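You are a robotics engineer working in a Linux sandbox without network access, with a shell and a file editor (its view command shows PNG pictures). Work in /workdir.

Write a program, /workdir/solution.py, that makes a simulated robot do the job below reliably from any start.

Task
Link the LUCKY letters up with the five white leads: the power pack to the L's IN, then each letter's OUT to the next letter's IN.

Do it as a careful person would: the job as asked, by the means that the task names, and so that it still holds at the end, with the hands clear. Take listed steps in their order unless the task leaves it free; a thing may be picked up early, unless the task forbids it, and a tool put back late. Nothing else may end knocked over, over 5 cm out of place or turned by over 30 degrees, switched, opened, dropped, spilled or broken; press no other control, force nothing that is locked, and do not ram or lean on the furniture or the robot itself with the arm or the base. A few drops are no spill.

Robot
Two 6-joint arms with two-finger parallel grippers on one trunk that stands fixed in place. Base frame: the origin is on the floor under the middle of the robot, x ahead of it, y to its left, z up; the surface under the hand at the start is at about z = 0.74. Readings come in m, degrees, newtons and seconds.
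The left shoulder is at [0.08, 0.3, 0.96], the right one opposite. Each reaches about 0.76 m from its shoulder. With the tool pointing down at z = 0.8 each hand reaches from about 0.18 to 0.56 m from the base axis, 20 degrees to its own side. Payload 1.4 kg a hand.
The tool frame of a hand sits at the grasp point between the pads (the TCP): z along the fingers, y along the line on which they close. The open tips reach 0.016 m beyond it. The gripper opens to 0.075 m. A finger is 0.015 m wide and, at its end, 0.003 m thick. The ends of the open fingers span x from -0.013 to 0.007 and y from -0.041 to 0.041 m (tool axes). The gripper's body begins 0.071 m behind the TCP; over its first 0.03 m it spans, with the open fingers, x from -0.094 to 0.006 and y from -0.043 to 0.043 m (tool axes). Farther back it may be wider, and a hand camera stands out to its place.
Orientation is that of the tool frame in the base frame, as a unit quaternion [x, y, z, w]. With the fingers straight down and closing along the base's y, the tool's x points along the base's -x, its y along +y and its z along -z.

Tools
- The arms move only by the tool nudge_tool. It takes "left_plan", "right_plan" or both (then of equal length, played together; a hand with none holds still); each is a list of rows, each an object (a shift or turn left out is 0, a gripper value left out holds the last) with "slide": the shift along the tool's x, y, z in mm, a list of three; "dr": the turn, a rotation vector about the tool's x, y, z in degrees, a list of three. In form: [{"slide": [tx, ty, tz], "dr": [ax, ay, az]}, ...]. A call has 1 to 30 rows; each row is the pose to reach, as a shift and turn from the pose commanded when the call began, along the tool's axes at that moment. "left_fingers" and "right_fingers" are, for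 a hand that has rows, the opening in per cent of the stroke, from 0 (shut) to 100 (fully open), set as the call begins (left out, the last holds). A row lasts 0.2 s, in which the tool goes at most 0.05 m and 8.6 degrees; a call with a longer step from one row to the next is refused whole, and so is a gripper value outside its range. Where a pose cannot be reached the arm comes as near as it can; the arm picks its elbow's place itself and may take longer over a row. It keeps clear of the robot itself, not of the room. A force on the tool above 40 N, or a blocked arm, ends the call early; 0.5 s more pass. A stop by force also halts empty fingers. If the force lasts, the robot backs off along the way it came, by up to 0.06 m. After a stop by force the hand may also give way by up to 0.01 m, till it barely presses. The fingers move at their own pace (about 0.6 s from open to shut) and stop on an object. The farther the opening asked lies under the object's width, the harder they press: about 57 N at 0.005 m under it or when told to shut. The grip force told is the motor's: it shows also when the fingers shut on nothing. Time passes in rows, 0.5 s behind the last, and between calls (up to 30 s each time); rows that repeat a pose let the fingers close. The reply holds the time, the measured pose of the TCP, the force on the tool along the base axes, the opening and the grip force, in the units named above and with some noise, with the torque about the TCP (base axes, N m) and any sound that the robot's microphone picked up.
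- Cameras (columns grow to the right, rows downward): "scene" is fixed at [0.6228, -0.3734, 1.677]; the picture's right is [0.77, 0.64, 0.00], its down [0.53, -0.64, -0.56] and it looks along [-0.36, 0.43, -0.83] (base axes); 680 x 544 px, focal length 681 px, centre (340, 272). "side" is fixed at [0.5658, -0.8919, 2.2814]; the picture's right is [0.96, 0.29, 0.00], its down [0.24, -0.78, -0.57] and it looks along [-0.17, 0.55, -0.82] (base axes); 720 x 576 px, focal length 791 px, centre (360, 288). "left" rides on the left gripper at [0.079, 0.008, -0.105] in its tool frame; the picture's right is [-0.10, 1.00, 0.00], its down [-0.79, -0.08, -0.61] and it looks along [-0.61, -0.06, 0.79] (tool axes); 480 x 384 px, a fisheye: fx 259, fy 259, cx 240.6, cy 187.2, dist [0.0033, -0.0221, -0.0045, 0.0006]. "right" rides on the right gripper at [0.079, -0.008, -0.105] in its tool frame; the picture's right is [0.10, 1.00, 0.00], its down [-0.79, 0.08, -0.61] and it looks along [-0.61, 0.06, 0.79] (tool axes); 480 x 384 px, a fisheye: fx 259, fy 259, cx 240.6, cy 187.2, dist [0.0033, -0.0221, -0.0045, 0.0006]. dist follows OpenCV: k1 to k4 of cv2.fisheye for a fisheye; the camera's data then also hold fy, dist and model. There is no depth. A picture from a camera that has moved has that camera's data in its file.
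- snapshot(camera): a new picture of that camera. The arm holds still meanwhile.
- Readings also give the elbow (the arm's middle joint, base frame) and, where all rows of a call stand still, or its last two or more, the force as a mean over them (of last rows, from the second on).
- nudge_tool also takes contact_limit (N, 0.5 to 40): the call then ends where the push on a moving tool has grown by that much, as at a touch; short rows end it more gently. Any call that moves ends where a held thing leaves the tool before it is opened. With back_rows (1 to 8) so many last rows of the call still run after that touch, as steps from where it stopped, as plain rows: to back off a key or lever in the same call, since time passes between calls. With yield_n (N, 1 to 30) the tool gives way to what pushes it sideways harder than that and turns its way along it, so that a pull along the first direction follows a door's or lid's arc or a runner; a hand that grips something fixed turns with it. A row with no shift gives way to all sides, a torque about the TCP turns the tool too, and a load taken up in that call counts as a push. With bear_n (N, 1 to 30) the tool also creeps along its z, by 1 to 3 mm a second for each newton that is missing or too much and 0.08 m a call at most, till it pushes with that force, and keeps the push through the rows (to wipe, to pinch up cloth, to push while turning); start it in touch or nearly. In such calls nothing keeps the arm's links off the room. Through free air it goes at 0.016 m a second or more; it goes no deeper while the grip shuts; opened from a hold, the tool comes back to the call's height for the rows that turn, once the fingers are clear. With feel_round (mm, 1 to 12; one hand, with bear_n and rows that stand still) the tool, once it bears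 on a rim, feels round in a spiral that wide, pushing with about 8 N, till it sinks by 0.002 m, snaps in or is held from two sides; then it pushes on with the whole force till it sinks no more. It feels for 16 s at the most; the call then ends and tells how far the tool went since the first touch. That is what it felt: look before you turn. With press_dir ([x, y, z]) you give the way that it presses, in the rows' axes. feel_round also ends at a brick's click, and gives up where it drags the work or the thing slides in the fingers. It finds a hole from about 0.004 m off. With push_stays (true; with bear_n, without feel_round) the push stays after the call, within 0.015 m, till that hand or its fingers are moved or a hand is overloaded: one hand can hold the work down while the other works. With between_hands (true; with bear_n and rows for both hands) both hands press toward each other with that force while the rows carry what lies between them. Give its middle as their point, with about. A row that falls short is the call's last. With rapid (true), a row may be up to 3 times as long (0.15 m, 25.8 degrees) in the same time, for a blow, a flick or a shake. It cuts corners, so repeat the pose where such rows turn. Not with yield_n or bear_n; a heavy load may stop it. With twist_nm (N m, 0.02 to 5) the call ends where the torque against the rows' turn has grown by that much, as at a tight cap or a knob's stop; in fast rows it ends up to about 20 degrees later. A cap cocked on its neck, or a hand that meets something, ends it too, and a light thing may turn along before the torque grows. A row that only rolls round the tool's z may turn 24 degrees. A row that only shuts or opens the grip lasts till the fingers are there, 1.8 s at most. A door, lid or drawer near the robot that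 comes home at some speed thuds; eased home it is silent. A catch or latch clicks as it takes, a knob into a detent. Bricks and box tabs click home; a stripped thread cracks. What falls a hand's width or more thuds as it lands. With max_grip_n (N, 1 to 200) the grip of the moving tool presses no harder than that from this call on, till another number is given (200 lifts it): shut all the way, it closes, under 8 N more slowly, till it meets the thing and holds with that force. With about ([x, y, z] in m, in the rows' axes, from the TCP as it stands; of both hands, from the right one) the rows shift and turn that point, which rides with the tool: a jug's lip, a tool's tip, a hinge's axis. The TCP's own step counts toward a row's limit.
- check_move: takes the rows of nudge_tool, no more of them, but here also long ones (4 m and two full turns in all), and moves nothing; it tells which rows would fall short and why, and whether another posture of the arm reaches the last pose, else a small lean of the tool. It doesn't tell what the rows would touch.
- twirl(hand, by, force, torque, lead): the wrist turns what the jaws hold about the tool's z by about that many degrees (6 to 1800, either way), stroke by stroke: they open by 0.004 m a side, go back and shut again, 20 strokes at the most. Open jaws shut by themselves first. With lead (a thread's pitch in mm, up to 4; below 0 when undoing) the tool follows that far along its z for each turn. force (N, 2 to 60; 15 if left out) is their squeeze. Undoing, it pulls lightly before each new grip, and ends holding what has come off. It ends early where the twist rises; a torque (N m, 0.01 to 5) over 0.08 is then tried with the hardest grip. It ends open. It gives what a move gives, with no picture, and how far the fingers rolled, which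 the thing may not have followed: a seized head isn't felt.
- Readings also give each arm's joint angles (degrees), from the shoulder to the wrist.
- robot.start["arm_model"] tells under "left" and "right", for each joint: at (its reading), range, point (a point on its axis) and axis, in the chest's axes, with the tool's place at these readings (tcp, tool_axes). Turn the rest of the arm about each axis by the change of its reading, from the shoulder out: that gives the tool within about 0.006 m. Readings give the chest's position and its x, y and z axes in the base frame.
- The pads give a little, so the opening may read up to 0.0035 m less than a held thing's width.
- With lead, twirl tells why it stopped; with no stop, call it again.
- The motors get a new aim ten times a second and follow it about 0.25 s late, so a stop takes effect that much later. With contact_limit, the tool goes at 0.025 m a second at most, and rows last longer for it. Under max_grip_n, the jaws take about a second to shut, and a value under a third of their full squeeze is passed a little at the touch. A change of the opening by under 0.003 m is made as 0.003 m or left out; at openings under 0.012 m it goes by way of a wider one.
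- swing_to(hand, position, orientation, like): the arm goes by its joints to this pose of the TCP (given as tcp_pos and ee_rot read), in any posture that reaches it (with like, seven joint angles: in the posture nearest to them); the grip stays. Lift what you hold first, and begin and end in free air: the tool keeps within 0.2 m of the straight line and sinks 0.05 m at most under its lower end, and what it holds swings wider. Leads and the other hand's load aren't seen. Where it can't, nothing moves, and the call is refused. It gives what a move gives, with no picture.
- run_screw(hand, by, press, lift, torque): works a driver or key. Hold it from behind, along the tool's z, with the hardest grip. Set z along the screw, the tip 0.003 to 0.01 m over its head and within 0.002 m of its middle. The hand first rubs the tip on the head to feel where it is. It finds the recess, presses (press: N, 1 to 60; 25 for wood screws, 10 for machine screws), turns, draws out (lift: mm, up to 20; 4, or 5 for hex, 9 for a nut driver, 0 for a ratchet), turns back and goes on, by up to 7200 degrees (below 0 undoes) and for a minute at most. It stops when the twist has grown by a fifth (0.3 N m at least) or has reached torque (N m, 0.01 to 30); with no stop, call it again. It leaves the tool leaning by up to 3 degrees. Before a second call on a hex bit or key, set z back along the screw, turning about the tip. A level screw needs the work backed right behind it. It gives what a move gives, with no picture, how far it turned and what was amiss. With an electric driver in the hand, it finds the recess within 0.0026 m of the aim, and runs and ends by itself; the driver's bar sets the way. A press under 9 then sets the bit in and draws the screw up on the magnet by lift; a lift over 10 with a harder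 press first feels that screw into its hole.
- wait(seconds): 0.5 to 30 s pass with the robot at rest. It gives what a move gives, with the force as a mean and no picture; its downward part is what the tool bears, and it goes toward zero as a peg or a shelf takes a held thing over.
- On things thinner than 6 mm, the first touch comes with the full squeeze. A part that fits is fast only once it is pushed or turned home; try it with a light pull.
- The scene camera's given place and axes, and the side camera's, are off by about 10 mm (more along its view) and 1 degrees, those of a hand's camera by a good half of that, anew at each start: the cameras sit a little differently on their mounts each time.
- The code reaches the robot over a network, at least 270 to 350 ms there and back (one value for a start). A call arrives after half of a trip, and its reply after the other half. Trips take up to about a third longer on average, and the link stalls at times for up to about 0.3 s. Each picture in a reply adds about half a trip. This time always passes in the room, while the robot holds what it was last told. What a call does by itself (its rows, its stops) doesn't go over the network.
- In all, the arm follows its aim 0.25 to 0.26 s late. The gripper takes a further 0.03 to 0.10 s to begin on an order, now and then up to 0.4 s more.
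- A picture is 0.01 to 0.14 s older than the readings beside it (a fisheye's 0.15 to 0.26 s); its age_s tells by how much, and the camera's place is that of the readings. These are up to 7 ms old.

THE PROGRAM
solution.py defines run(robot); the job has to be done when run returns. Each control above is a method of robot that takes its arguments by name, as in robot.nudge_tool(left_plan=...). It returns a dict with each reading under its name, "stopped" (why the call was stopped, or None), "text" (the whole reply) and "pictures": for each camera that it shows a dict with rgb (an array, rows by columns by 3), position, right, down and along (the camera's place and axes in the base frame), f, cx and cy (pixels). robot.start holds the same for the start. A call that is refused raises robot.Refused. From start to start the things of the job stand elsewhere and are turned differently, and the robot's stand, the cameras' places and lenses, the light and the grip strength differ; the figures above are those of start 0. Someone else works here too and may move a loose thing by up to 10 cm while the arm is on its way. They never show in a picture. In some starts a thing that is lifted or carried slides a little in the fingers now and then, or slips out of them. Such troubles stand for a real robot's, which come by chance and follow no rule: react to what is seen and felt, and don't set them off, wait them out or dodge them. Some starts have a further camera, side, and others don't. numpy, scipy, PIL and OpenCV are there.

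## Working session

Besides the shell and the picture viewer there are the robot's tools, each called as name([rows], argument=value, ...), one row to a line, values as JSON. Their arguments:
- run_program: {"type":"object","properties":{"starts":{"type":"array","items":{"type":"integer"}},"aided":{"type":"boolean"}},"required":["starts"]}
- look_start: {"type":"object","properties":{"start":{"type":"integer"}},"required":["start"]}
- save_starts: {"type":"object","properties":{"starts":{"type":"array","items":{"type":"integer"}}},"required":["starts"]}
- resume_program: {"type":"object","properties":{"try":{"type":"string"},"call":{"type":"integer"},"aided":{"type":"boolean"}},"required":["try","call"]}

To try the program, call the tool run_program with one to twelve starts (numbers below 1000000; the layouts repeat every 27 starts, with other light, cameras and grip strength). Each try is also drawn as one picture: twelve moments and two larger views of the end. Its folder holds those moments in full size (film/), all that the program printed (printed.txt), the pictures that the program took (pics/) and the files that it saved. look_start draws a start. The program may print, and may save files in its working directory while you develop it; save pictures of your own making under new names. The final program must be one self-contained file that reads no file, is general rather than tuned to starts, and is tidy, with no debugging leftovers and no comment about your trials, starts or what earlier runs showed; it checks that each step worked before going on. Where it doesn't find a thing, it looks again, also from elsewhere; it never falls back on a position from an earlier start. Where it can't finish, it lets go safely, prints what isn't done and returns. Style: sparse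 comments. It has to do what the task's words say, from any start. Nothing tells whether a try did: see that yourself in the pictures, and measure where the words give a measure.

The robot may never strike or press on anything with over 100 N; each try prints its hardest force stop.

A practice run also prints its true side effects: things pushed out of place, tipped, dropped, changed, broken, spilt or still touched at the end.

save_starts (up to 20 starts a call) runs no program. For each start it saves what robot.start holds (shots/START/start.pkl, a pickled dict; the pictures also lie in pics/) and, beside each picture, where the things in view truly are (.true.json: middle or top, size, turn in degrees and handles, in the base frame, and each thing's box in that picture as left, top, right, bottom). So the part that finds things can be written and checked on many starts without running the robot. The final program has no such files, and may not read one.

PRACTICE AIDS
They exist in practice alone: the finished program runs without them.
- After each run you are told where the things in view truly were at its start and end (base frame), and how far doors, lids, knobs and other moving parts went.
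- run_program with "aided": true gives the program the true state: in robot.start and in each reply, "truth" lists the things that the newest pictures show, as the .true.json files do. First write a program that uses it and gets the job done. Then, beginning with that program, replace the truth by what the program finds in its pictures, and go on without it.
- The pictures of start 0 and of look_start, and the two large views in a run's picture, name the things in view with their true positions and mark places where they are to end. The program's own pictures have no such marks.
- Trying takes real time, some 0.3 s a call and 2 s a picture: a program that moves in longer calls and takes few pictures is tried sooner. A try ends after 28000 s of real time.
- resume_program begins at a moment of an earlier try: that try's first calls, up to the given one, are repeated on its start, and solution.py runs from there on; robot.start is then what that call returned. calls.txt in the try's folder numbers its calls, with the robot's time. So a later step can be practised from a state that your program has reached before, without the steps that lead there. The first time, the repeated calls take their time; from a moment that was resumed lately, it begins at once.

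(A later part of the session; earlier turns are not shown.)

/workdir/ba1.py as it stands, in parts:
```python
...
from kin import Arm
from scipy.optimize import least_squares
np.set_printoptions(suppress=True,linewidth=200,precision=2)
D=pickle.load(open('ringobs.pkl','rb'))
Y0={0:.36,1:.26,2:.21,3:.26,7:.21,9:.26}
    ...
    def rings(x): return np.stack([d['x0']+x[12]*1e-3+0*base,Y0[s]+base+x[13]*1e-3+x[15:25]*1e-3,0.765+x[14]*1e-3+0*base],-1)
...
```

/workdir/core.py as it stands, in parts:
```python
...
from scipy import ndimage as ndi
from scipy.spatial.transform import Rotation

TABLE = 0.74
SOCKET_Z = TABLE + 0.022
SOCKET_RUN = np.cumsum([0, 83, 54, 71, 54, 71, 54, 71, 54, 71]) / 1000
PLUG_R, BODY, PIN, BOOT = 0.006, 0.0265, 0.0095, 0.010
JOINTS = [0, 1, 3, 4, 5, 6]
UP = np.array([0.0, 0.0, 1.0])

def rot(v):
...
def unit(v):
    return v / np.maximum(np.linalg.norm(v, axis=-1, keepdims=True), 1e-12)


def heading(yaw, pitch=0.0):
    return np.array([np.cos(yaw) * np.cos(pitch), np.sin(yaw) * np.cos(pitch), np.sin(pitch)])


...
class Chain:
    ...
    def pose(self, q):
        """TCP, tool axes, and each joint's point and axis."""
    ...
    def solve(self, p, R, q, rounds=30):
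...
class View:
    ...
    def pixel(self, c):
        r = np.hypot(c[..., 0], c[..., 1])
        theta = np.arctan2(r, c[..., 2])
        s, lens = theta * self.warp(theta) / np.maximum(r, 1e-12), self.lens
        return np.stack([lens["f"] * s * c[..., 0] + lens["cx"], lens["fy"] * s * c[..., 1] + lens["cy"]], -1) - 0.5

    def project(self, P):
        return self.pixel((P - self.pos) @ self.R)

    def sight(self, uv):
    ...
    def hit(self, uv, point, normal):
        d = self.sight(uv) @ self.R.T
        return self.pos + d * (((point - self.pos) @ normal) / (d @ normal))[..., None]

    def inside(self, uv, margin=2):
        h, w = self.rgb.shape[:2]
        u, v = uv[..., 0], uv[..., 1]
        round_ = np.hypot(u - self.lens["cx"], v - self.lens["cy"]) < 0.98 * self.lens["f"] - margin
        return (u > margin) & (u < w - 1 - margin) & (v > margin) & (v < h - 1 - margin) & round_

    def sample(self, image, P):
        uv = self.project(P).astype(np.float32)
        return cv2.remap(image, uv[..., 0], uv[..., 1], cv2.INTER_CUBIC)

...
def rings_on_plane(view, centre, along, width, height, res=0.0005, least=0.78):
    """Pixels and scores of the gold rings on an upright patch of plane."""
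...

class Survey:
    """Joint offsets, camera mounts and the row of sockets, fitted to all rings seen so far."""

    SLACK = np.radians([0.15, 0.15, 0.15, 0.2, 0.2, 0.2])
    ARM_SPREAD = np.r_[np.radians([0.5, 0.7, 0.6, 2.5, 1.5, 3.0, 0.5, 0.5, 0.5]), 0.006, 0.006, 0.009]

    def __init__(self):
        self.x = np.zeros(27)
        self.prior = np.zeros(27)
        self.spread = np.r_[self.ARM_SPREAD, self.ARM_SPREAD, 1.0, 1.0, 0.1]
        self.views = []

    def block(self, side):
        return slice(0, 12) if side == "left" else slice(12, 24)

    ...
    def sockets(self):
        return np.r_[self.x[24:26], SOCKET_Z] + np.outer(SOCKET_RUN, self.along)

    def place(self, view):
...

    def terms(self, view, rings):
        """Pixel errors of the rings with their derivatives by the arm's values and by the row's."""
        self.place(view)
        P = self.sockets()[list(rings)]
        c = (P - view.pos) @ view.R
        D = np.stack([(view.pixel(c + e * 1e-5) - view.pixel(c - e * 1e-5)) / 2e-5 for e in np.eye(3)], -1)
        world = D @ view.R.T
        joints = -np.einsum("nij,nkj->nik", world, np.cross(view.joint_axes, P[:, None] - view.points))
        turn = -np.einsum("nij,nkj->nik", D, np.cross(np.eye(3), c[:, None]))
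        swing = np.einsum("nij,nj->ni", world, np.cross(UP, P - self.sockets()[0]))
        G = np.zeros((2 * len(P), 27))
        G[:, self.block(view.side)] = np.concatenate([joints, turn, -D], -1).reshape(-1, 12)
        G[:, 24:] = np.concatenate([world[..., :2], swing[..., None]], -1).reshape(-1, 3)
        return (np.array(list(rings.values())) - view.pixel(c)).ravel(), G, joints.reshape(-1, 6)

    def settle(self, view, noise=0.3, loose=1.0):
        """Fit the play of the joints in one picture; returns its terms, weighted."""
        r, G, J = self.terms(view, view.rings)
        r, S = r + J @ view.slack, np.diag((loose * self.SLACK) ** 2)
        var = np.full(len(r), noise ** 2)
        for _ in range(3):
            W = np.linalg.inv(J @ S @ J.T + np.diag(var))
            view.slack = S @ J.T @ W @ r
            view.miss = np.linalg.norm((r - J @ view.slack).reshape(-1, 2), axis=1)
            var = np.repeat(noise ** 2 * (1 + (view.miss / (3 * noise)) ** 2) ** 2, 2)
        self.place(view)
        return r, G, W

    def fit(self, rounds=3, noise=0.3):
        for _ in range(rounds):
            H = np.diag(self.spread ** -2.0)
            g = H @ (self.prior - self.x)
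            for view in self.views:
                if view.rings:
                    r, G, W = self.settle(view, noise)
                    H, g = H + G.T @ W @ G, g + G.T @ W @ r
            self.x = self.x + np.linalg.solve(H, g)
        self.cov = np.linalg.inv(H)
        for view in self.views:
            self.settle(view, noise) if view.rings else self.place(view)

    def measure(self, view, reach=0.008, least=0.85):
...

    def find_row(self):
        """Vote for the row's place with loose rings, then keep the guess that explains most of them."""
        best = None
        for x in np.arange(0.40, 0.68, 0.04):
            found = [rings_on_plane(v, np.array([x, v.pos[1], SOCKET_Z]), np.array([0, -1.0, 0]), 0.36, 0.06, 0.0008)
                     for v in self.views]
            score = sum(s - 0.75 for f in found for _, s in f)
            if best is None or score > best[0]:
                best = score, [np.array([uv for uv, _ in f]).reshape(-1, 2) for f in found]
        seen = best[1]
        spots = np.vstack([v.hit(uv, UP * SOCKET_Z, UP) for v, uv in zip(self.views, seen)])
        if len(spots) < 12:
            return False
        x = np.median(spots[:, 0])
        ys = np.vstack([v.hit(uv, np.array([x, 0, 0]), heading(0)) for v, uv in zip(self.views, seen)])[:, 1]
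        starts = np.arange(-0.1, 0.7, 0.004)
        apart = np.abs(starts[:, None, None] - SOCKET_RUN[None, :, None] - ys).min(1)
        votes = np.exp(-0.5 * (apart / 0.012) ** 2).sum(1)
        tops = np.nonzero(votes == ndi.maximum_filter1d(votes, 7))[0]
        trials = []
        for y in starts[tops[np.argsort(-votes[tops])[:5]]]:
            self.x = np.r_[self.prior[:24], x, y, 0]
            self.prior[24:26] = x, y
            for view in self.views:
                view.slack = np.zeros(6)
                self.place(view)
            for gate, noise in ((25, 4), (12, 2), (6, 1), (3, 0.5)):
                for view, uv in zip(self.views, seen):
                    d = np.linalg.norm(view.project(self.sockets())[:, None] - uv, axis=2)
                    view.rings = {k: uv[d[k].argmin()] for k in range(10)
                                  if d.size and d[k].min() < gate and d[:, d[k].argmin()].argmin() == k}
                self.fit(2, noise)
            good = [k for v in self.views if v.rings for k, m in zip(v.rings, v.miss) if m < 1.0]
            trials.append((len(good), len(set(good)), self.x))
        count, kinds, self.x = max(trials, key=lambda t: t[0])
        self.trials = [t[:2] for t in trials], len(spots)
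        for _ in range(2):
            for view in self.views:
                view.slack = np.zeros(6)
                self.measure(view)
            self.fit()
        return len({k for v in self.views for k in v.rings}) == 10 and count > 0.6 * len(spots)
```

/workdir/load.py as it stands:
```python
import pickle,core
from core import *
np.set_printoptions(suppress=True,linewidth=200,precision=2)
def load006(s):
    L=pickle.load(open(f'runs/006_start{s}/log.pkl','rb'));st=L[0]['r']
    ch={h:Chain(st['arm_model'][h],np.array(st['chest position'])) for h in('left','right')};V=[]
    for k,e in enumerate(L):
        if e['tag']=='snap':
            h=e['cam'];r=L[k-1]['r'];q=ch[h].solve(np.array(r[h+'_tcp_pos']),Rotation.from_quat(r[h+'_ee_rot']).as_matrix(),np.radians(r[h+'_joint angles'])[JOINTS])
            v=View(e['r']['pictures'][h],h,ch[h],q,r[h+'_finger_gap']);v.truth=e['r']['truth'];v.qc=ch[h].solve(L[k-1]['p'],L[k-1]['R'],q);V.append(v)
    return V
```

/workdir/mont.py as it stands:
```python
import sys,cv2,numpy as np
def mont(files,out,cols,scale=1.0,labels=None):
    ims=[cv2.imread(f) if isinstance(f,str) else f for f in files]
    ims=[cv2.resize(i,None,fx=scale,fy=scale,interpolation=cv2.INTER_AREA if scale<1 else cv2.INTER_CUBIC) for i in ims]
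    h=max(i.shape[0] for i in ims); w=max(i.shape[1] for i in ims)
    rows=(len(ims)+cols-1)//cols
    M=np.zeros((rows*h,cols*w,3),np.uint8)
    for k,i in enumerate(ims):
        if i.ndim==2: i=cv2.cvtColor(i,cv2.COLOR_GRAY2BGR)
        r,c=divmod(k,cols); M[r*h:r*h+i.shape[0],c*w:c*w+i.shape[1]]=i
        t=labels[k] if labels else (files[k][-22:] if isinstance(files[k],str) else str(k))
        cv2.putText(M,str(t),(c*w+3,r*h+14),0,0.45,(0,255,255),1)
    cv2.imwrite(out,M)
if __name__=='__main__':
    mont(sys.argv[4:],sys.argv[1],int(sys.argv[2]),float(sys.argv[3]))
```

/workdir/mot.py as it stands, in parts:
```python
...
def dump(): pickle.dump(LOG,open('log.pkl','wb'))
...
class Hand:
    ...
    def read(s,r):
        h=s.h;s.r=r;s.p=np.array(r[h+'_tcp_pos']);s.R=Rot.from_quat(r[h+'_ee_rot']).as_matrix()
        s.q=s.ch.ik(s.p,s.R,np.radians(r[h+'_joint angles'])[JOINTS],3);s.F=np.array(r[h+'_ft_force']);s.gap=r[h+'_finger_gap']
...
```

View /workdir/v/a.png

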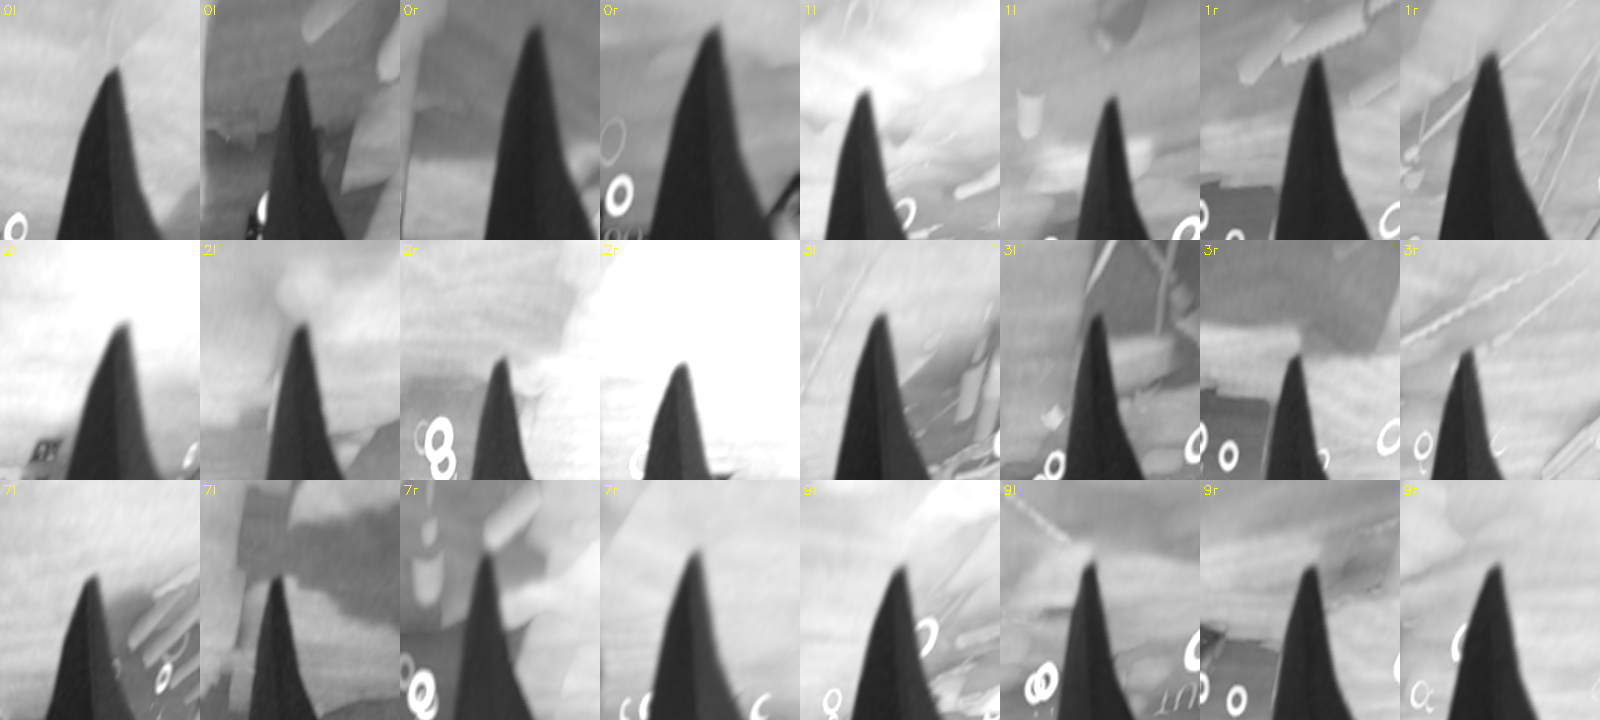

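View /workdir/v/b.png

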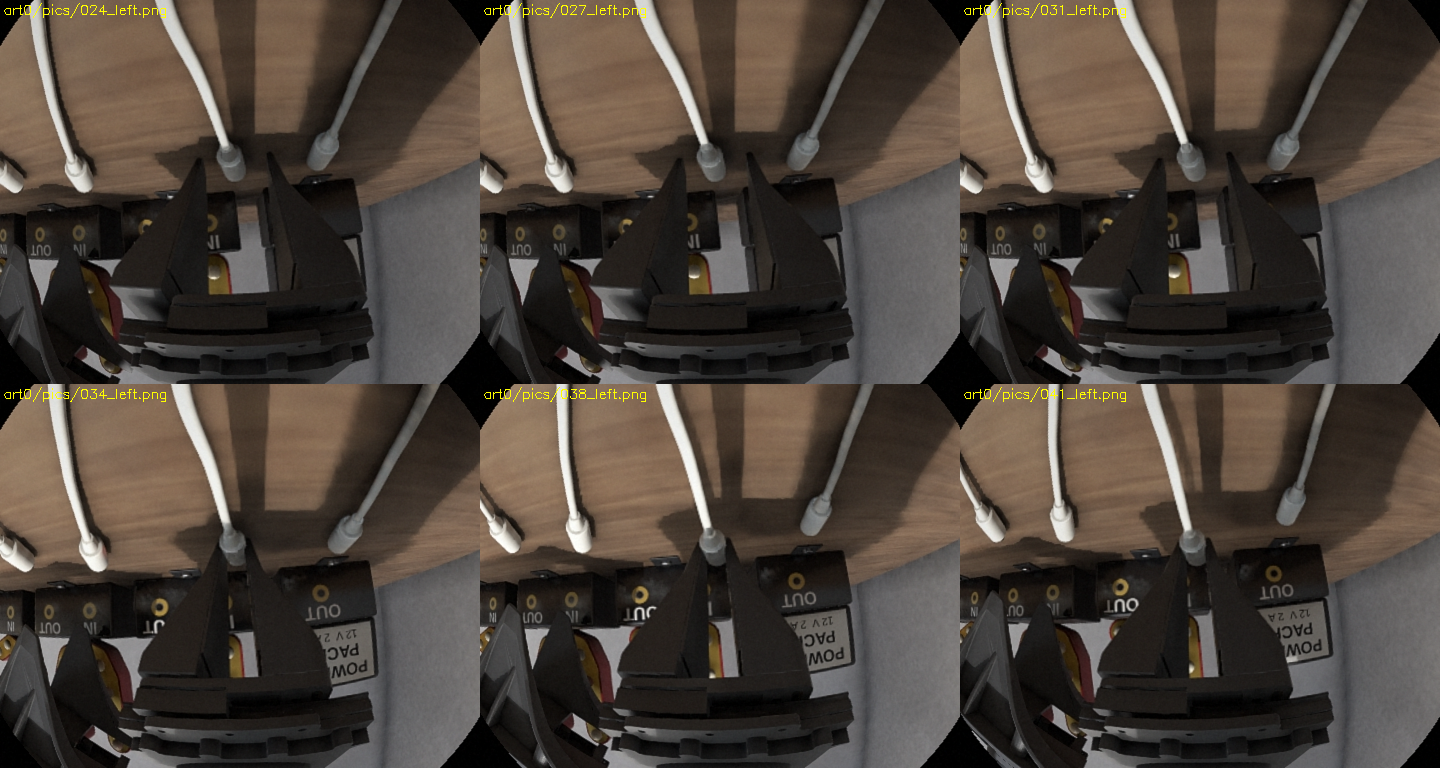

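```bash
cd /workdir && rm -f cal*.pkl && python3 - <<'E'
s=open('core.py').read()
s=s.replace("from scipy.spatial.transform import Rotation\n","from scipy.optimize import least_squares\nfrom scipy.spatial.transform import Rotation\n")
s=s.replace("JOINTS = [0, 1, 3, 4, 5, 6]\n","FINGERTIPS = np.array([[0.007, -0.039, 0.016], [0.007, 0.039, 0.016]])\nJOINTS = [0, 1, 3, 4, 5, 6]\n")
s=s.replace('''class Survey:''','''def find_fingertips(views):
    """Pixels of the two open fingertips: dark wedges that stay put while the table moves behind them."""
    image = np.max([cv2.GaussianBlur(v.rgb[..., 0] - np.float32(0.7) * v.rgb[..., 2], (0, 0), 0.6) for v in views], 0)
    view, res = views[0], 0.00025
    found = []
    for tip in FINGERTIPS:
        out = np.sign(tip[1])
        far = out != np.sign((view.pos - view.tcp) @ view.axes[:, 1])
        z, y = np.mgrid[16:-57:-1, -36:29] * res
        wedge = (z < 0) & (y < 0.001 - 0.2 * z) & (y > -0.001 + (0.44 if far else 0.27) * z)
        pattern = cv2.GaussianBlur(1 - wedge.astype(np.float32), (0, 0), 2.5)
        z, y = np.mgrid[116:-157:-1, -96:89] * res
        P = view.tcp + (tip + np.stack([0 * y, out * y, z], -1)) @ view.axes.T
        patch = view.sample(image, P)
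        patch = np.minimum(patch, np.percentile(patch[:100], 10))
        m = cv2.matchTemplate(patch, pattern, cv2.TM_CCOEFF_NORMED)
        a, b = np.unravel_index(m.argmax(), m.shape)
        if m.max() < 0.8:
            return None
        found.append(view.project(P[a + 16, b + 36]))
    return np.array(found)


class Survey:''')
s=s.replace('''        self.prior = np.zeros(27)
        self.spread = np.r_[self.ARM_SPREAD, self.ARM_SPREAD, 1.0, 1.0, 0.1]
        self.views = []
''','''        self.prior = np.r_[self.SAG, self.SAG, 0, 0, 0]
        self.spread = np.r_[self.ARM_SPREAD, self.ARM_SPREAD, 1.0, 1.0, 0.004]
        self.views, self.tips = [], {}
''').replace("        self.x = np.zeros(27)\n","").replace("        self.views, self.tips = [], {}\n","        self.x, self.views, self.tips = self.prior.copy(), [], {}\n")
s=s.replace("    ARM_SPREAD =","    SAG = np.radians([0, 0.68, 0.22, 0, 0, 0, 0, 0, 0, 0, 0, 0])\n    ARM_SPREAD =")
a=s.index("    def terms(");b=s.index("    def settle(")
s=s[:a]+'''    def terms(self, view, P, seen):
        """Pixel errors of the points P with their derivatives by the arm's values and by the row's."""
        c = (P - view.pos) @ view.R
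        D = np.stack([(view.pixel(c + e * 1e-5) - view.pixel(c - e * 1e-5)) / 2e-5 for e in np.eye(3)], -1)
        world = D @ view.R.T
        joints = -np.einsum("nij,nkj->nik", world, np.cross(view.joint_axes, P[:, None] - view.points))
        turn = -np.einsum("nij,nkj->nik", D, np.cross(np.eye(3), c[:, None]))
        swing = np.einsum("nij,nj->ni", world, np.cross(UP, P - self.sockets()[0]))
        G = np.zeros((2 * len(P), 27))
        G[:, self.block(view.side)] = np.concatenate([joints, turn, -D], -1).reshape(-1, 12)
        G[:, 24:] = np.concatenate([world[..., :2], swing[..., None]], -1).reshape(-1, 3)
        return (seen - view.pixel(c)).ravel(), G, joints.reshape(-1, 6)

'''+s[b:]
s=s.replace('''        r, G, J = self.terms(view, view.rings)
''','''        self.place(view)
        r, G, J = self.terms(view, self.sockets()[list(view.rings)], np.array(list(view.rings.values())))
''')
s=s.replace('''            self.x = self.x + np.linalg.solve(H, g)
''','''            for side, (view, seen) in self.tips.items():
                self.place(view)
                r, G, _ = self.terms(view, view.tcp + FINGERTIPS @ view.axes.T, seen)
                G[:, 24:] = G[:, self.block(side)][:, :6] = 0
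                H, g = H + G.T @ G / 0.6 ** 2, g + G.T @ r / 0.6 ** 2
            self.x = self.x + np.linalg.solve(H, g)
''')
a=s.index("    def find_row(")
s=s[:a]+'''    def find_row(self):
        """Bring all loose rings onto one line, then slide the known spacing along it."""
        self.x, best = self.prior.copy(), None
        for view in self.views:
            view.rings, view.slack = {}, np.zeros(6)
        self.fit(2)
        for x in np.arange(0.40, 0.68, 0.04):
            found = [rings_on_plane(v, np.array([x, v.pos[1], SOCKET_Z]), heading(-np.pi / 2), 0.36, 0.06, 0.0008)
                     for v in self.views]
            score = sum(s - 0.75 for f in found for _, s in f)
            if best is None or score > best[0]:
                best = score, x, [(v, np.array([uv for uv, _ in f])) for v, f in zip(self.views, found) if f]
        _, x, seen = best
        if sum(len(uv) for _, uv in seen) < 12:
            return False
        wrists = [3, 4, 5, 15, 16, 17]

        def off_line(a):
            self.x[wrists], errors = a[:6], [a[:6] / self.spread[wrists]]
            for view, uv in seen:
                self.place(view)
                normal = unit(np.cross([a[6], 0, SOCKET_Z] - view.pos, [0, 1, 0]))
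                errors.append(view.sight(uv) @ view.R.T @ normal / 0.008)
            return np.concatenate(errors)

        a = np.r_[np.zeros(6), x]
        for loss in ("soft_l1", "cauchy"):
            a = least_squares(off_line, a, loss=loss, max_nfev=25).x
        on_line = np.abs(off_line(a)[6:]) < 3
        ys = np.vstack([v.hit(uv, a[6] * heading(0), heading(0)) for v, uv in seen])[on_line, 1]
        starts = np.arange(-0.1, 0.7, 0.002)
        apart = np.abs(starts[:, None, None] - SOCKET_RUN[None, :, None] - ys).min(1)
        self.x[24:26] = self.prior[24:26] = a[6], starts[np.exp(-0.5 * (apart / 0.012) ** 2).sum(1).argmax()]
        for gate, noise in ((20, 4), (12, 2), (6, 1), (3, 0.5)):
            for view, uv in seen:
                d = np.linalg.norm(view.project(self.sockets())[:, None] - uv, axis=2)
                view.rings = {k: uv[d[k].argmin()] for k in range(10)
                              if d[k].min() < gate and d[:, d[k].argmin()].argmin() == k}
            self.fit(2, noise)
        matched = sum((v.miss < 1).sum() for v in self.views if v.rings)
        self.trials = matched, len(ys), len(on_line)  # DBG
        for _ in range(2):
            for view in self.views:
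                self.measure(view)
            self.fit()
        return len({k for v in self.views for k in v.rings}) == 10 and matched > 0.85 * len(ys)
'''
open('core.py','w').write(s)
E
cat > t2.py <<'E'
from load import *
import time
T=[]
for s in(0,1,2,3,7,9):
    V=load006(s);S=Survey();S.views=V[:5]+V[21:26];t=time.time()
    tips={}
    for h in('left','right'):
        W=[v for v in V if v.side==h];W=[W[k] for k in(0,17,18,19,20)];S.place(W[0]);tips[h]=(W[0],find_fingertips(W))
    S.tips=tips
    ok=S.find_row();print(s,ok,S.trials,S.x[24:]*1000,'%.1fs'%(time.time()-t))
    for v in V:
        if v not in S.views: S.measure(v,0.012);S.views.append(v);S.fit(1)
    for v in V: S.measure(v)
    S.fit();m=np.concatenate([v.miss for v in V if v.rings]);sl=np.degrees([v.slack for v in V if len(v.rings)>2])
    print('   n',len(m),'miss',np.percentile(m,[50,90,99]),'slack',sl.std(0),'row',S.x[24:]*1000,np.sqrt(np.diag(S.cov))[24:]*1000)
    for h in('left','right'):
        x=S.x[S.block(h)];v,uv=tips[h];print('   ',np.degrees(x[:9]),x[9:]*1000,'tip',(uv-v.project(v.tcp+FINGERTIPS@v.axes.T)).ravel())
    pickle.dump((S,V),open(f'cal{s}.pkl','wb'))
    S.tips={};S.fit(4)
    for h in('left','right'):
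        v,uv=tips[h];S.place(v);T.append(((v.hit(uv,v.tcp+v.axes[:,0]*0.007,v.axes[:,0])-v.tcp)@v.axes)[:,1:].ravel()*1000)
T=np.array(T);print(T,T.mean(0),T.std(0))
E
python3 t2.py
```

```text
0 True (np.int64(61), 61, 61) [462.31 358.36   2.54] 2.1s
   n 244 miss [0.09 0.25 0.53] slack [0.11 0.07 0.07 0.09 0.09 0.06] row [462.57 359.89   5.55] [1.03 0.96 2.03]
    [ 0.35  0.44  0.46  1.61  1.98 -2.17 -0.22 -0.07 -0.22] [2.16 0.46 4.71] tip [0.01 0.48 0.43 0.12]
    [-0.02  0.22  0.81  0.43 -0.48  5.97 -0.55 -0.13 -0.22] [ 2.73  3.61 11.13] tip [-0.61  0.13  0.54  0.56]
1 True (np.int64(55), 55, 55) [511.45 255.     0.26] 2.1s
   n 237 miss [0.09 0.18 0.3 ] slack [0.11 0.07 0.05 0.08 0.06 0.06] row [511.86 255.74   1.  ] [0.99 1.11 2.14]
    [ 0.29  0.66  0.08  2.59  0.73 -1.28 -0.04 -0.17 -0.35] [-5.46 -1.33 -4.17] tip [-0.23  0.21  0.41  0.36]
    [ 0.53  0.51  0.37  1.61  0.7   0.69  0.28 -0.24  0.04] [3.81 3.8  1.18] tip [-0.46  0.35  0.64 -0.05]
2 True (np.int64(64), 64, 64) [477.9  203.88  -1.91] 1.8s
   n 254 miss [0.1  0.21 0.41] slack [0.11 0.08 0.06 0.09 0.1  0.07] row [481.94 201.17  -9.44] [0.88 1.01 2.06]
    [ 0.7   0.07  0.55 -3.33  0.57 -0.56 -0.33  0.61  0.15] [ 0.69 -2.44 11.56] tip [-0.51  0.29  0.62  0.37]
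    [-0.28  0.35  0.27 -1.18  0.91  2.02  0.46  0.33 -0.26] [ 1.34 -4.27  4.1 ] tip [ 0.08  0.35 -0.09  0.83]
3 True (np.int64(63), 63, 63) [520.95 257.37   2.36] 1.7s
   n 254 miss [0.1  0.23 0.52] slack [0.11 0.07 0.05 0.08 0.09 0.07] row [518.72 261.75  12.15] [1.04 1.15 2.19]
    [-1.08  0.87 -0.37  1.66 -0.59 -2.61 -0.21 -0.29 -0.22] [-1.05  1.23 -6.85] tip [ 0.41  0.39 -0.1   0.24]
    [ 1.19 -0.2   0.92 -1.92  0.95  3.15 -0.24 -0.62  0.22] [ 5.37 -4.02 -9.3 ] tip [-0.98  1.02  1.    0.29]
7 True (np.int64(61), 61, 61) [472.51 201.06  -4.25] 1.7s
   n 227 miss [0.11 0.23 0.47] slack [0.09 0.09 0.09 0.11 0.11 0.06] row [475.58 198.55 -16.83] [0.95 1.05 2.2 ]
    [ 0.99 -0.51  1.29 -2.2   1.22  4.71  0.17  0.18 -0.62] [ 1.98 -0.86 -9.43] tip [-0.65  0.8   1.44  0.17]
    [-1.1   0.66  0.25  1.35  0.13  1.28 -0.6  -0.14  0.09] [-0.94  0.   -6.89] tip [-0.37  0.12  0.01  0.45]
9 True (np.int64(65), 65, 65) [526.17 257.5    0.44] 1.7s
   n 256 miss [0.09 0.21 0.45] slack [0.1  0.05 0.05 0.07 0.06 0.06] row [526.85 257.59   0.68] [0.98 1.14 2.11]
    [ 0.53  0.22  0.25 -0.99  1.91 -1.49 -0.07 -0.02  0.05] [ 1.4  -1.04 -0.26] tip [-0.22  0.41  0.44  0.02]
    [ 0.18  0.23  0.48 -1.8  -0.05  1.92 -0.19 -0.45 -0.28] [ 3.06 -1.55  5.8 ] tip [-0.41  0.41  0.6   0.18]
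[[-36.36  12.77  40.74  12.65]
 [-38.33  11.19  38.68  10.21]
 [-37.07  12.15  40.16  11.31]
 [-38.46  13.76  40.45  14.63]
 [-37.01  11.46  40.39  10.85]
 [-36.96  10.3   38.14   8.78]
 [-35.27  10.53  39.9   10.38]
 [-38.31   7.16  39.14   9.07]
 [-33.63   8.73  43.47   8.08]
 [-38.44  11.39  38.29  11.42]
 [-37.15  12.53  40.64  12.99]
 [-37.49  11.99  40.45  12.18]] [-37.04  11.16  40.04  11.04] [1.38 1.73 1.37 1.82]
```

```bash
cd /workdir && sed -i 's/FINGERTIPS = np.array.*/FINGERTIPS = np.array([[0.004, -0.039, 0.016], [0.004, 0.039, 0.016]])/' core.py && cat >> core.py <<'E'


def outline(front, axis, eye):
    """Points on the white outline of a plug as seen from eye, each with a point just outside it."""
    off = eye - front - ((eye - front) @ axis) * axis
    e1 = unit(off)
    e2 = np.cross(axis, e1)
    edge = np.arccos(min(PLUG_R / np.linalg.norm(off), 0.9))
    behind = (eye - front) @ axis < -BODY

    def ray(phi):
        return np.outer(np.cos(phi), e1) + np.outer(np.sin(phi), e2)

    points, tangents = [], []
    for side in (-1, 1):
        n = ray([side * edge])
        s = np.linspace(0.002, BODY - 0.002, 8)[:, None]
        points.append(front - s * axis + PLUG_R * n)
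        tangents.append(np.tile(-side * axis, (8, 1)))
        phi = side * (edge + np.array([0.25, 0.5, 0.75]) * (1 if behind else -1))
        points.append(front - BODY * axis + PLUG_R * ray(phi))
        tangents.append(ray(phi + np.pi / 2) * (1 if behind else -1))
    phi = np.linspace(-0.8, 0.8, 10) * edge
    points.append(front + PLUG_R * ray(phi))
    tangents.append(ray(phi + np.pi / 2))
    return np.vstack(points), np.vstack(tangents)
E
cat > t4.py <<'E'
from load import *
from mont import mont
ims=[];lab=[]
for s in(0,2,3,7):
    S,V=pickle.load(open(f'cal{s}.pkl','rb'))
    for v in V[6:21:2]+V[27::3]:
        P=[t for t in v.truth['things'] if t['name']=='barrel plug'] if isinstance(v.truth,dict) else [t for t in v.truth if t['name']=='barrel plug']
        P=[t for t in P if v.inside(v.project(np.array(t['centre'])),25) and v.project(np.array(t['centre']))[1]<150]
        if not P: continue
        t=min(P,key=lambda t:np.linalg.norm(t['centre']-v.pos));c=np.array(t['centre']);a=heading(np.radians(t['yaw']+90));a*=np.sign(a[0])
        u,w=np.round(v.project(c)).astype(int);k=3;r=40
        im=cv2.warpAffine(v.rgb[...,::-1].copy(),np.array([[k,0,-(u-r)*k],[0,k,-(w-r)*k]],float),(2*r*k,2*r*k),flags=cv2.INTER_CUBIC)
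        pts,_=outline(c+a*(0.023-PIN),a,v.pos)
        for p in v.project(pts): cv2.circle(im,tuple(np.round((p-[u-r,w-r])*k).astype(int)),1,(0,0,255),-1)
        ims.append(im);lab.append(str(s))
mont(ims[:28],'v/a.png',7,1,lab)
E
python3 t2.py | grep -v "^    " | head -12; python3 t4.py
```

```text
0 True (np.int64(60), 60, 60) [465.56 358.07   2.44] 2.1s
   n 244 miss [0.1  0.24 0.49] slack [0.1  0.08 0.07 0.06 0.09 0.06] row [463.47 359.76   5.65] [1.03 0.96 2.04]
1 True (np.int64(55), 55, 55) [514.75 255.13   0.51] 1.9s
   n 237 miss [0.09 0.19 0.29] slack [0.1  0.08 0.06 0.06 0.09 0.07] row [512.8  255.91   1.26] [0.99 1.11 2.15]
2 True (np.int64(64), 64, 64) [481.29 203.9   -1.82] 1.8s
   n 253 miss [0.1  0.2  0.41] slack [0.1  0.07 0.06 0.07 0.09 0.05] row [482.7  201.3   -9.31] [0.9  1.02 2.08]
3 True (np.int64(62), 62, 62) [524.32 257.25   2.4 ] 1.8s
   n 255 miss [0.09 0.21 0.45] slack [0.1  0.06 0.05 0.06 0.08 0.06] row [519.61 261.56  11.9 ] [1.02 1.15 2.17]
7 True (np.int64(60), 60, 60) [475.55 201.14  -4.01] 1.6s
   n 227 miss [0.11 0.23 0.47] slack [0.08 0.08 0.08 0.09 0.11 0.05] row [475.88 198.67 -16.51] [0.95 1.06 2.21]
9 True (np.int64(65), 65, 65) [529.49 257.4    0.56] 1.7s
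   n 256 miss [0.08 0.21 0.45] slack [0.09 0.06 0.06 0.06 0.08 0.06] row [527.88 257.58   0.82] [0.98 1.14 2.12]
```

View /workdir/v/a.png

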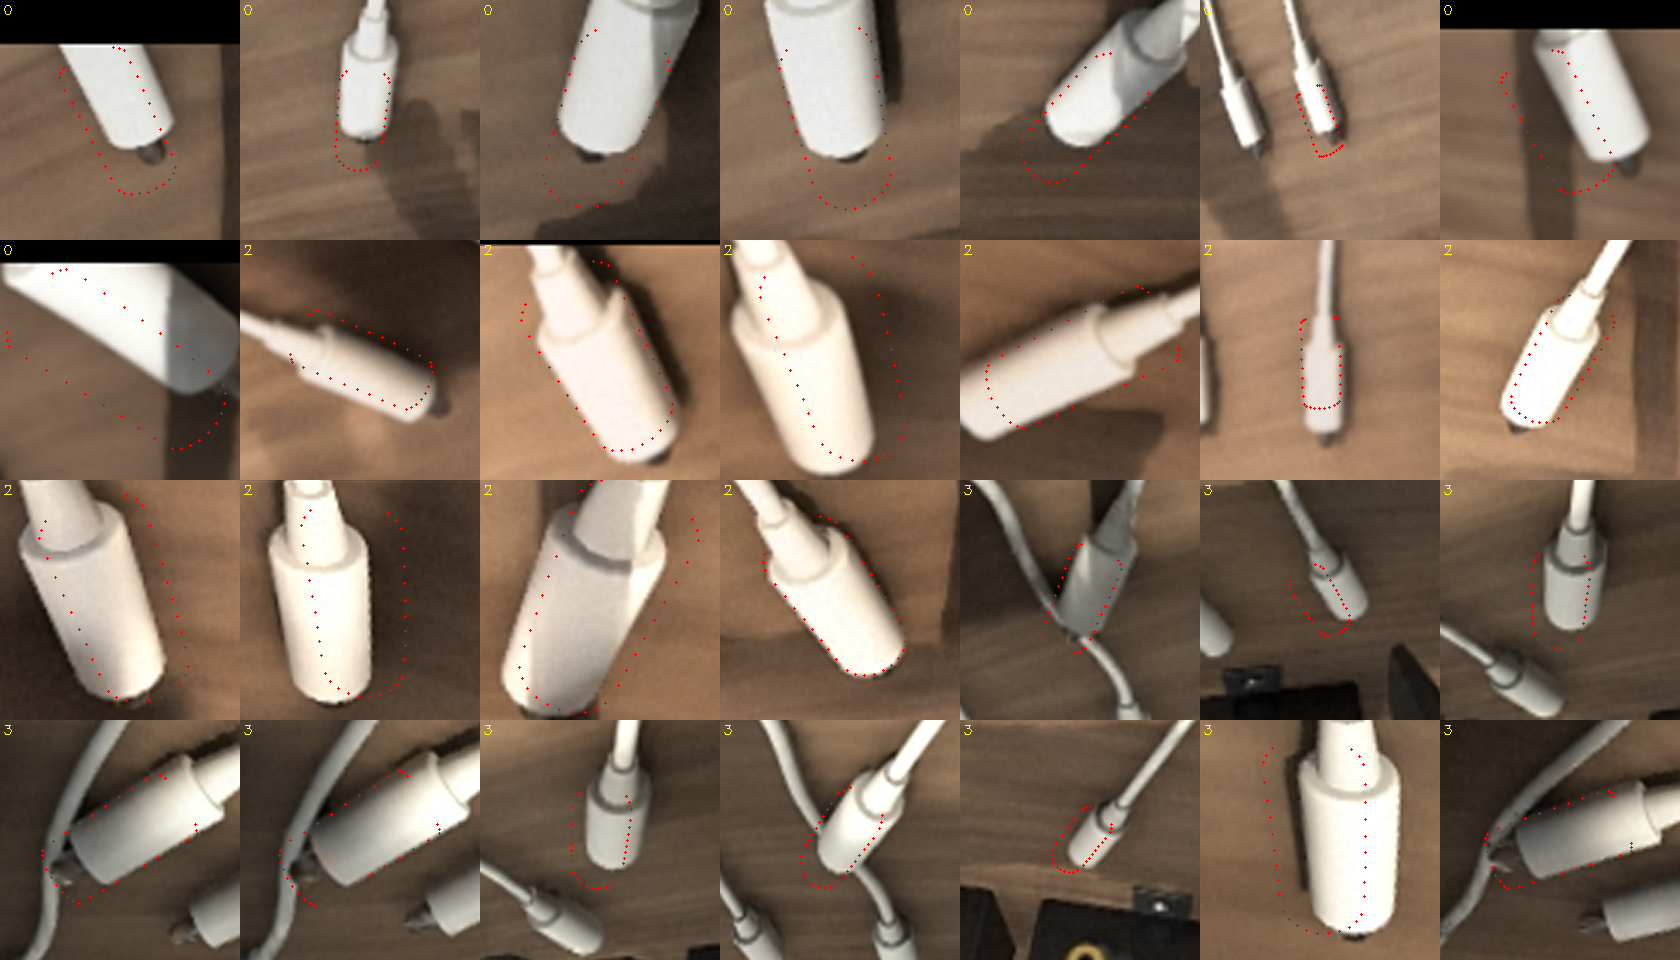

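```bash
cd /workdir && cat > ba2.py <<'E'
from load import *
from scipy.optimize import least_squares
# free-form per-arm test: row fixed at its true place (peg board derived), extra parameters switchable
import json,glob
def truth_row(s):
    t=[x for f in glob.glob(f'shots/{s}/pics/*.true.json') for x in json.load(open(f))['things'] if x['name']=='peg board'][0]
    return np.array([t['centre'][0]+0.095,t['centre'][1]+0.835,SOCKET_Z])
def fk(ch,q,dp,da):
    R,t=np.eye(3),np.zeros(3)
    for point,axis,angle,d,a in zip(ch.points,ch.axes,q-ch.zero,dp,da):
        r=rot(axis*angle);t,R=t+R@(point+d-r@point),R@r
    return R@ch.tcp+t,R@ch.R
for s in(0,1,2,3,7,9):
    S,V=pickle.load(open(f'cal{s}.pkl','rb'));row=truth_row(s)+np.outer(SOCKET_RUN,[0,-1,0])
    for h in('left','right'):
        W=[v for v in V if v.side==h and len(v.rings)>2];tv,tuv=S.tips[h]
        def res(a,base):
            out=[]
            for v in W+[tv]:
                p0,R0=v.chain.pose(v.q)[:2];p,R=v.chain.pose(v.q+a[:6])[:2];p=p+a[12:15]*base
                turn=R@R0.T;v.R=turn@v.read[1]@rot(a[6:9]);v.pos=p+turn@(v.read[0]+v.read[1]@a[9:12]-p0)
                if len(out)<len(W): out.append((v.project(row[list(v.rings)])-np.array(list(v.rings.values()))).ravel())
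            out.append(2*(v.project(p+FINGERTIPS@R.T)-tuv).ravel())
            return np.concatenate(out+[0.7*(a-np.r_[S.SAG,0,0,0])/np.r_[S.ARM_SPREAD,.01,.01,.01]])
        for base in(0,1):
            r=least_squares(res,np.r_[S.x[S.block(h)],0,0,0],args=(base,),loss='soft_l1');a=r.x
            print(s,h[0],base,'cost %.0f'%r.cost,np.degrees(a[:9]),a[9:12]*1000,a[12:]*1000,r.fun[-19:-15]/2)
E
python3 ba2.py
```

```text
0 l 0 cost 109 [-0.07  1.41 -0.75  2.33  1.62 -2.31 -1.04 -0.01 -0.  ] [2.11 0.85 5.91] [0. 0. 0.] [ 0.24 -0.25 -0.34 -0.07]
0 l 1 cost 65 [ 0.72  0.79  0.43  1.75  1.54 -1.8  -0.5   0.02  0.12] [1.55 2.29 3.98] [9.02 4.22 0.04] [ 2.05 -0.03 -0.55  0.01]
0 r 0 cost 92 [-0.62  1.19 -0.31  1.21 -0.75  7.5  -0.97  0.98 -1.35] [ 1.35  5.42 11.27] [0. 0. 0.] [-0.53 -2.53 -3.71  0.07]
0 r 1 cost 73 [-0.35  0.9   0.46  0.81 -0.77  6.47 -0.76  0.1  -0.41] [ 2.74  5.48 10.34] [5.11 1.21 1.16] [ 0.63 -0.04 -3.23 -0.22]
1 l 0 cost 76 [-0.59  1.55 -1.12  3.45  0.66 -1.39 -0.46 -0.68 -0.38] [-3.8  -0.04 -3.15] [0. 0. 0.] [ 0.64 -0.05 -0.37 -0.13]
1 l 1 cost 59 [ 0.15  0.96 -0.08  2.92  0.44 -1.2  -0.22 -0.24 -0.27] [-5.39  0.77 -5.26] [ 8.99  4.29 -0.55] [ 2.11 -0.   -0.82 -0.07]
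1 r 0 cost 138 [-0.02  1.62 -1.26  2.66  0.72  1.58 -0.26  0.99 -0.67] [4.88 4.65 2.38] [0. 0. 0.] [-6.84 -0.46 -8.41  1.33]
1 r 1 cost 56 [ 0.23  0.55  0.13  2.09  0.59  0.78  0.02 -0.   -0.04] [ 3.81  6.08 -0.52] [ 7.73  5.11 -3.43] [ 0.51 -0.03 -3.71  0.02]
2 l 0 cost 168 [ 0.76 -0.02  1.58 -3.77 -0.08 -1.05  0.33  1.78 -0.41] [4.56 2.19 5.89] [0. 0. 0.] [ -6.56  -1.17 -15.82   0.61]
2 l 1 cost 53 [ 0.13  1.1  -0.1  -2.94  0.19 -0.25 -0.52  0.58  0.18] [ 0.82 -0.5  11.96] [-12.92   6.14   2.94] [ 1.76 -0.05 -0.79 -0.05]
2 r 0 cost 74 [ 0.82  0.4   0.72 -1.15  0.67  2.9   0.51  0.59 -0.65] [ 1.85 -1.59  1.53] [0. 0. 0.] [ 0.06 -0.19 -4.2  -0.06]
2 r 1 cost 57 [ 0.36  0.84  0.19 -0.88  0.76  2.55  0.34  0.59 -0.4 ] [ 1.14 -2.08  2.58] [-4.04  3.87  1.14] [ 0.58 -0.   -2.62 -0.36]
3 l 0 cost 58 [-0.96  1.39 -0.79  2.12 -1.   -2.81 -0.47 -0.22 -0.24] [-0.42  3.28 -8.11] [0. 0. 0.] [ 0.23 -0.43 -1.95  0.03]
3 l 1 cost 49 [-0.37  1.23 -0.23  1.78 -1.05 -2.38 -0.3  -0.21 -0.05] [-1.27  3.65 -8.4 ] [5.3  4.33 1.31] [ 1.59 -0.05 -0.86  0.03]
3 r 0 cost 86 [ 1.07 -0.1   1.17 -1.9   0.61  3.17 -0.22 -1.01  0.36] [  6.    -1.46 -10.51] [0. 0. 0.] [ 2.54 -0.42 -1.9  -0.09]
3 r 1 cost 63 [ 0.48  0.81  0.29 -1.56  0.76  3.15 -0.38 -0.62  0.42] [ 5.6  -2.09 -9.14] [-5.96  3.03  3.37] [ 0.74 -0.24 -2.54  0.06]
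7 l 0 cost 138 [ 0.45 -0.1   1.53 -2.35  0.49  1.41  0.93  2.98 -3.28] [  0.08   5.6  -12.43] [0. 0. 0.] [ -5.26  -6.89 -10.8    0.22]
7 l 1 cost 41 [ 0.23  0.84  0.49 -2.04  0.8   5.34  0.21  0.18 -0.28] [ 1.62  1.44 -8.89] [-7.58  8.04  4.55] [ 1.88 -0.05 -0.91 -0.08]
7 r 0 cost 95 [-0.25  1.47 -0.78  2.09 -0.35  2.25 -0.92  0.49 -0.77] [-1.05  1.76 -6.6 ] [0. 0. 0.] [-2.   -1.08 -3.47  0.47]
7 r 1 cost 50 [ 0.13  1.01  0.45  1.38 -0.32  1.84 -0.52 -0.16 -0.24] [-0.18  2.96 -9.36] [8.3  1.54 0.73] [ 0.36 -0.06 -3.32 -0.  ]
9 l 0 cost 78 [ 0.68  0.25  0.73 -1.03  1.6  -1.37  0.22  0.26  0.  ] [ 2.65  2.47 -3.81] [0. 0. 0.] [-0.01 -0.34 -5.69  0.51]
9 l 1 cost 53 [ 0.47  0.51 -0.01 -0.62  1.64 -1.23 -0.35 -0.09  0.24] [ 1.37  0.76 -0.69] [-6.56  3.17 -0.99] [ 2.06 -0.11 -0.64  0.03]
9 r 0 cost 66 [ 0.65  0.27  0.93 -1.86 -0.2   2.24  0.05 -0.53 -0.23] [3.18 1.77 3.11] [0. 0. 0.] [ 2.54  0.09 -3.06  0.01]
9 r 1 cost 47 [ 0.15  0.78  0.14 -1.46 -0.15  2.12 -0.29 -0.32 -0.23] [3.23 0.78 4.78] [-6.14  2.    0.62] [ 0.55 -0.02 -3.37  0.02]
```

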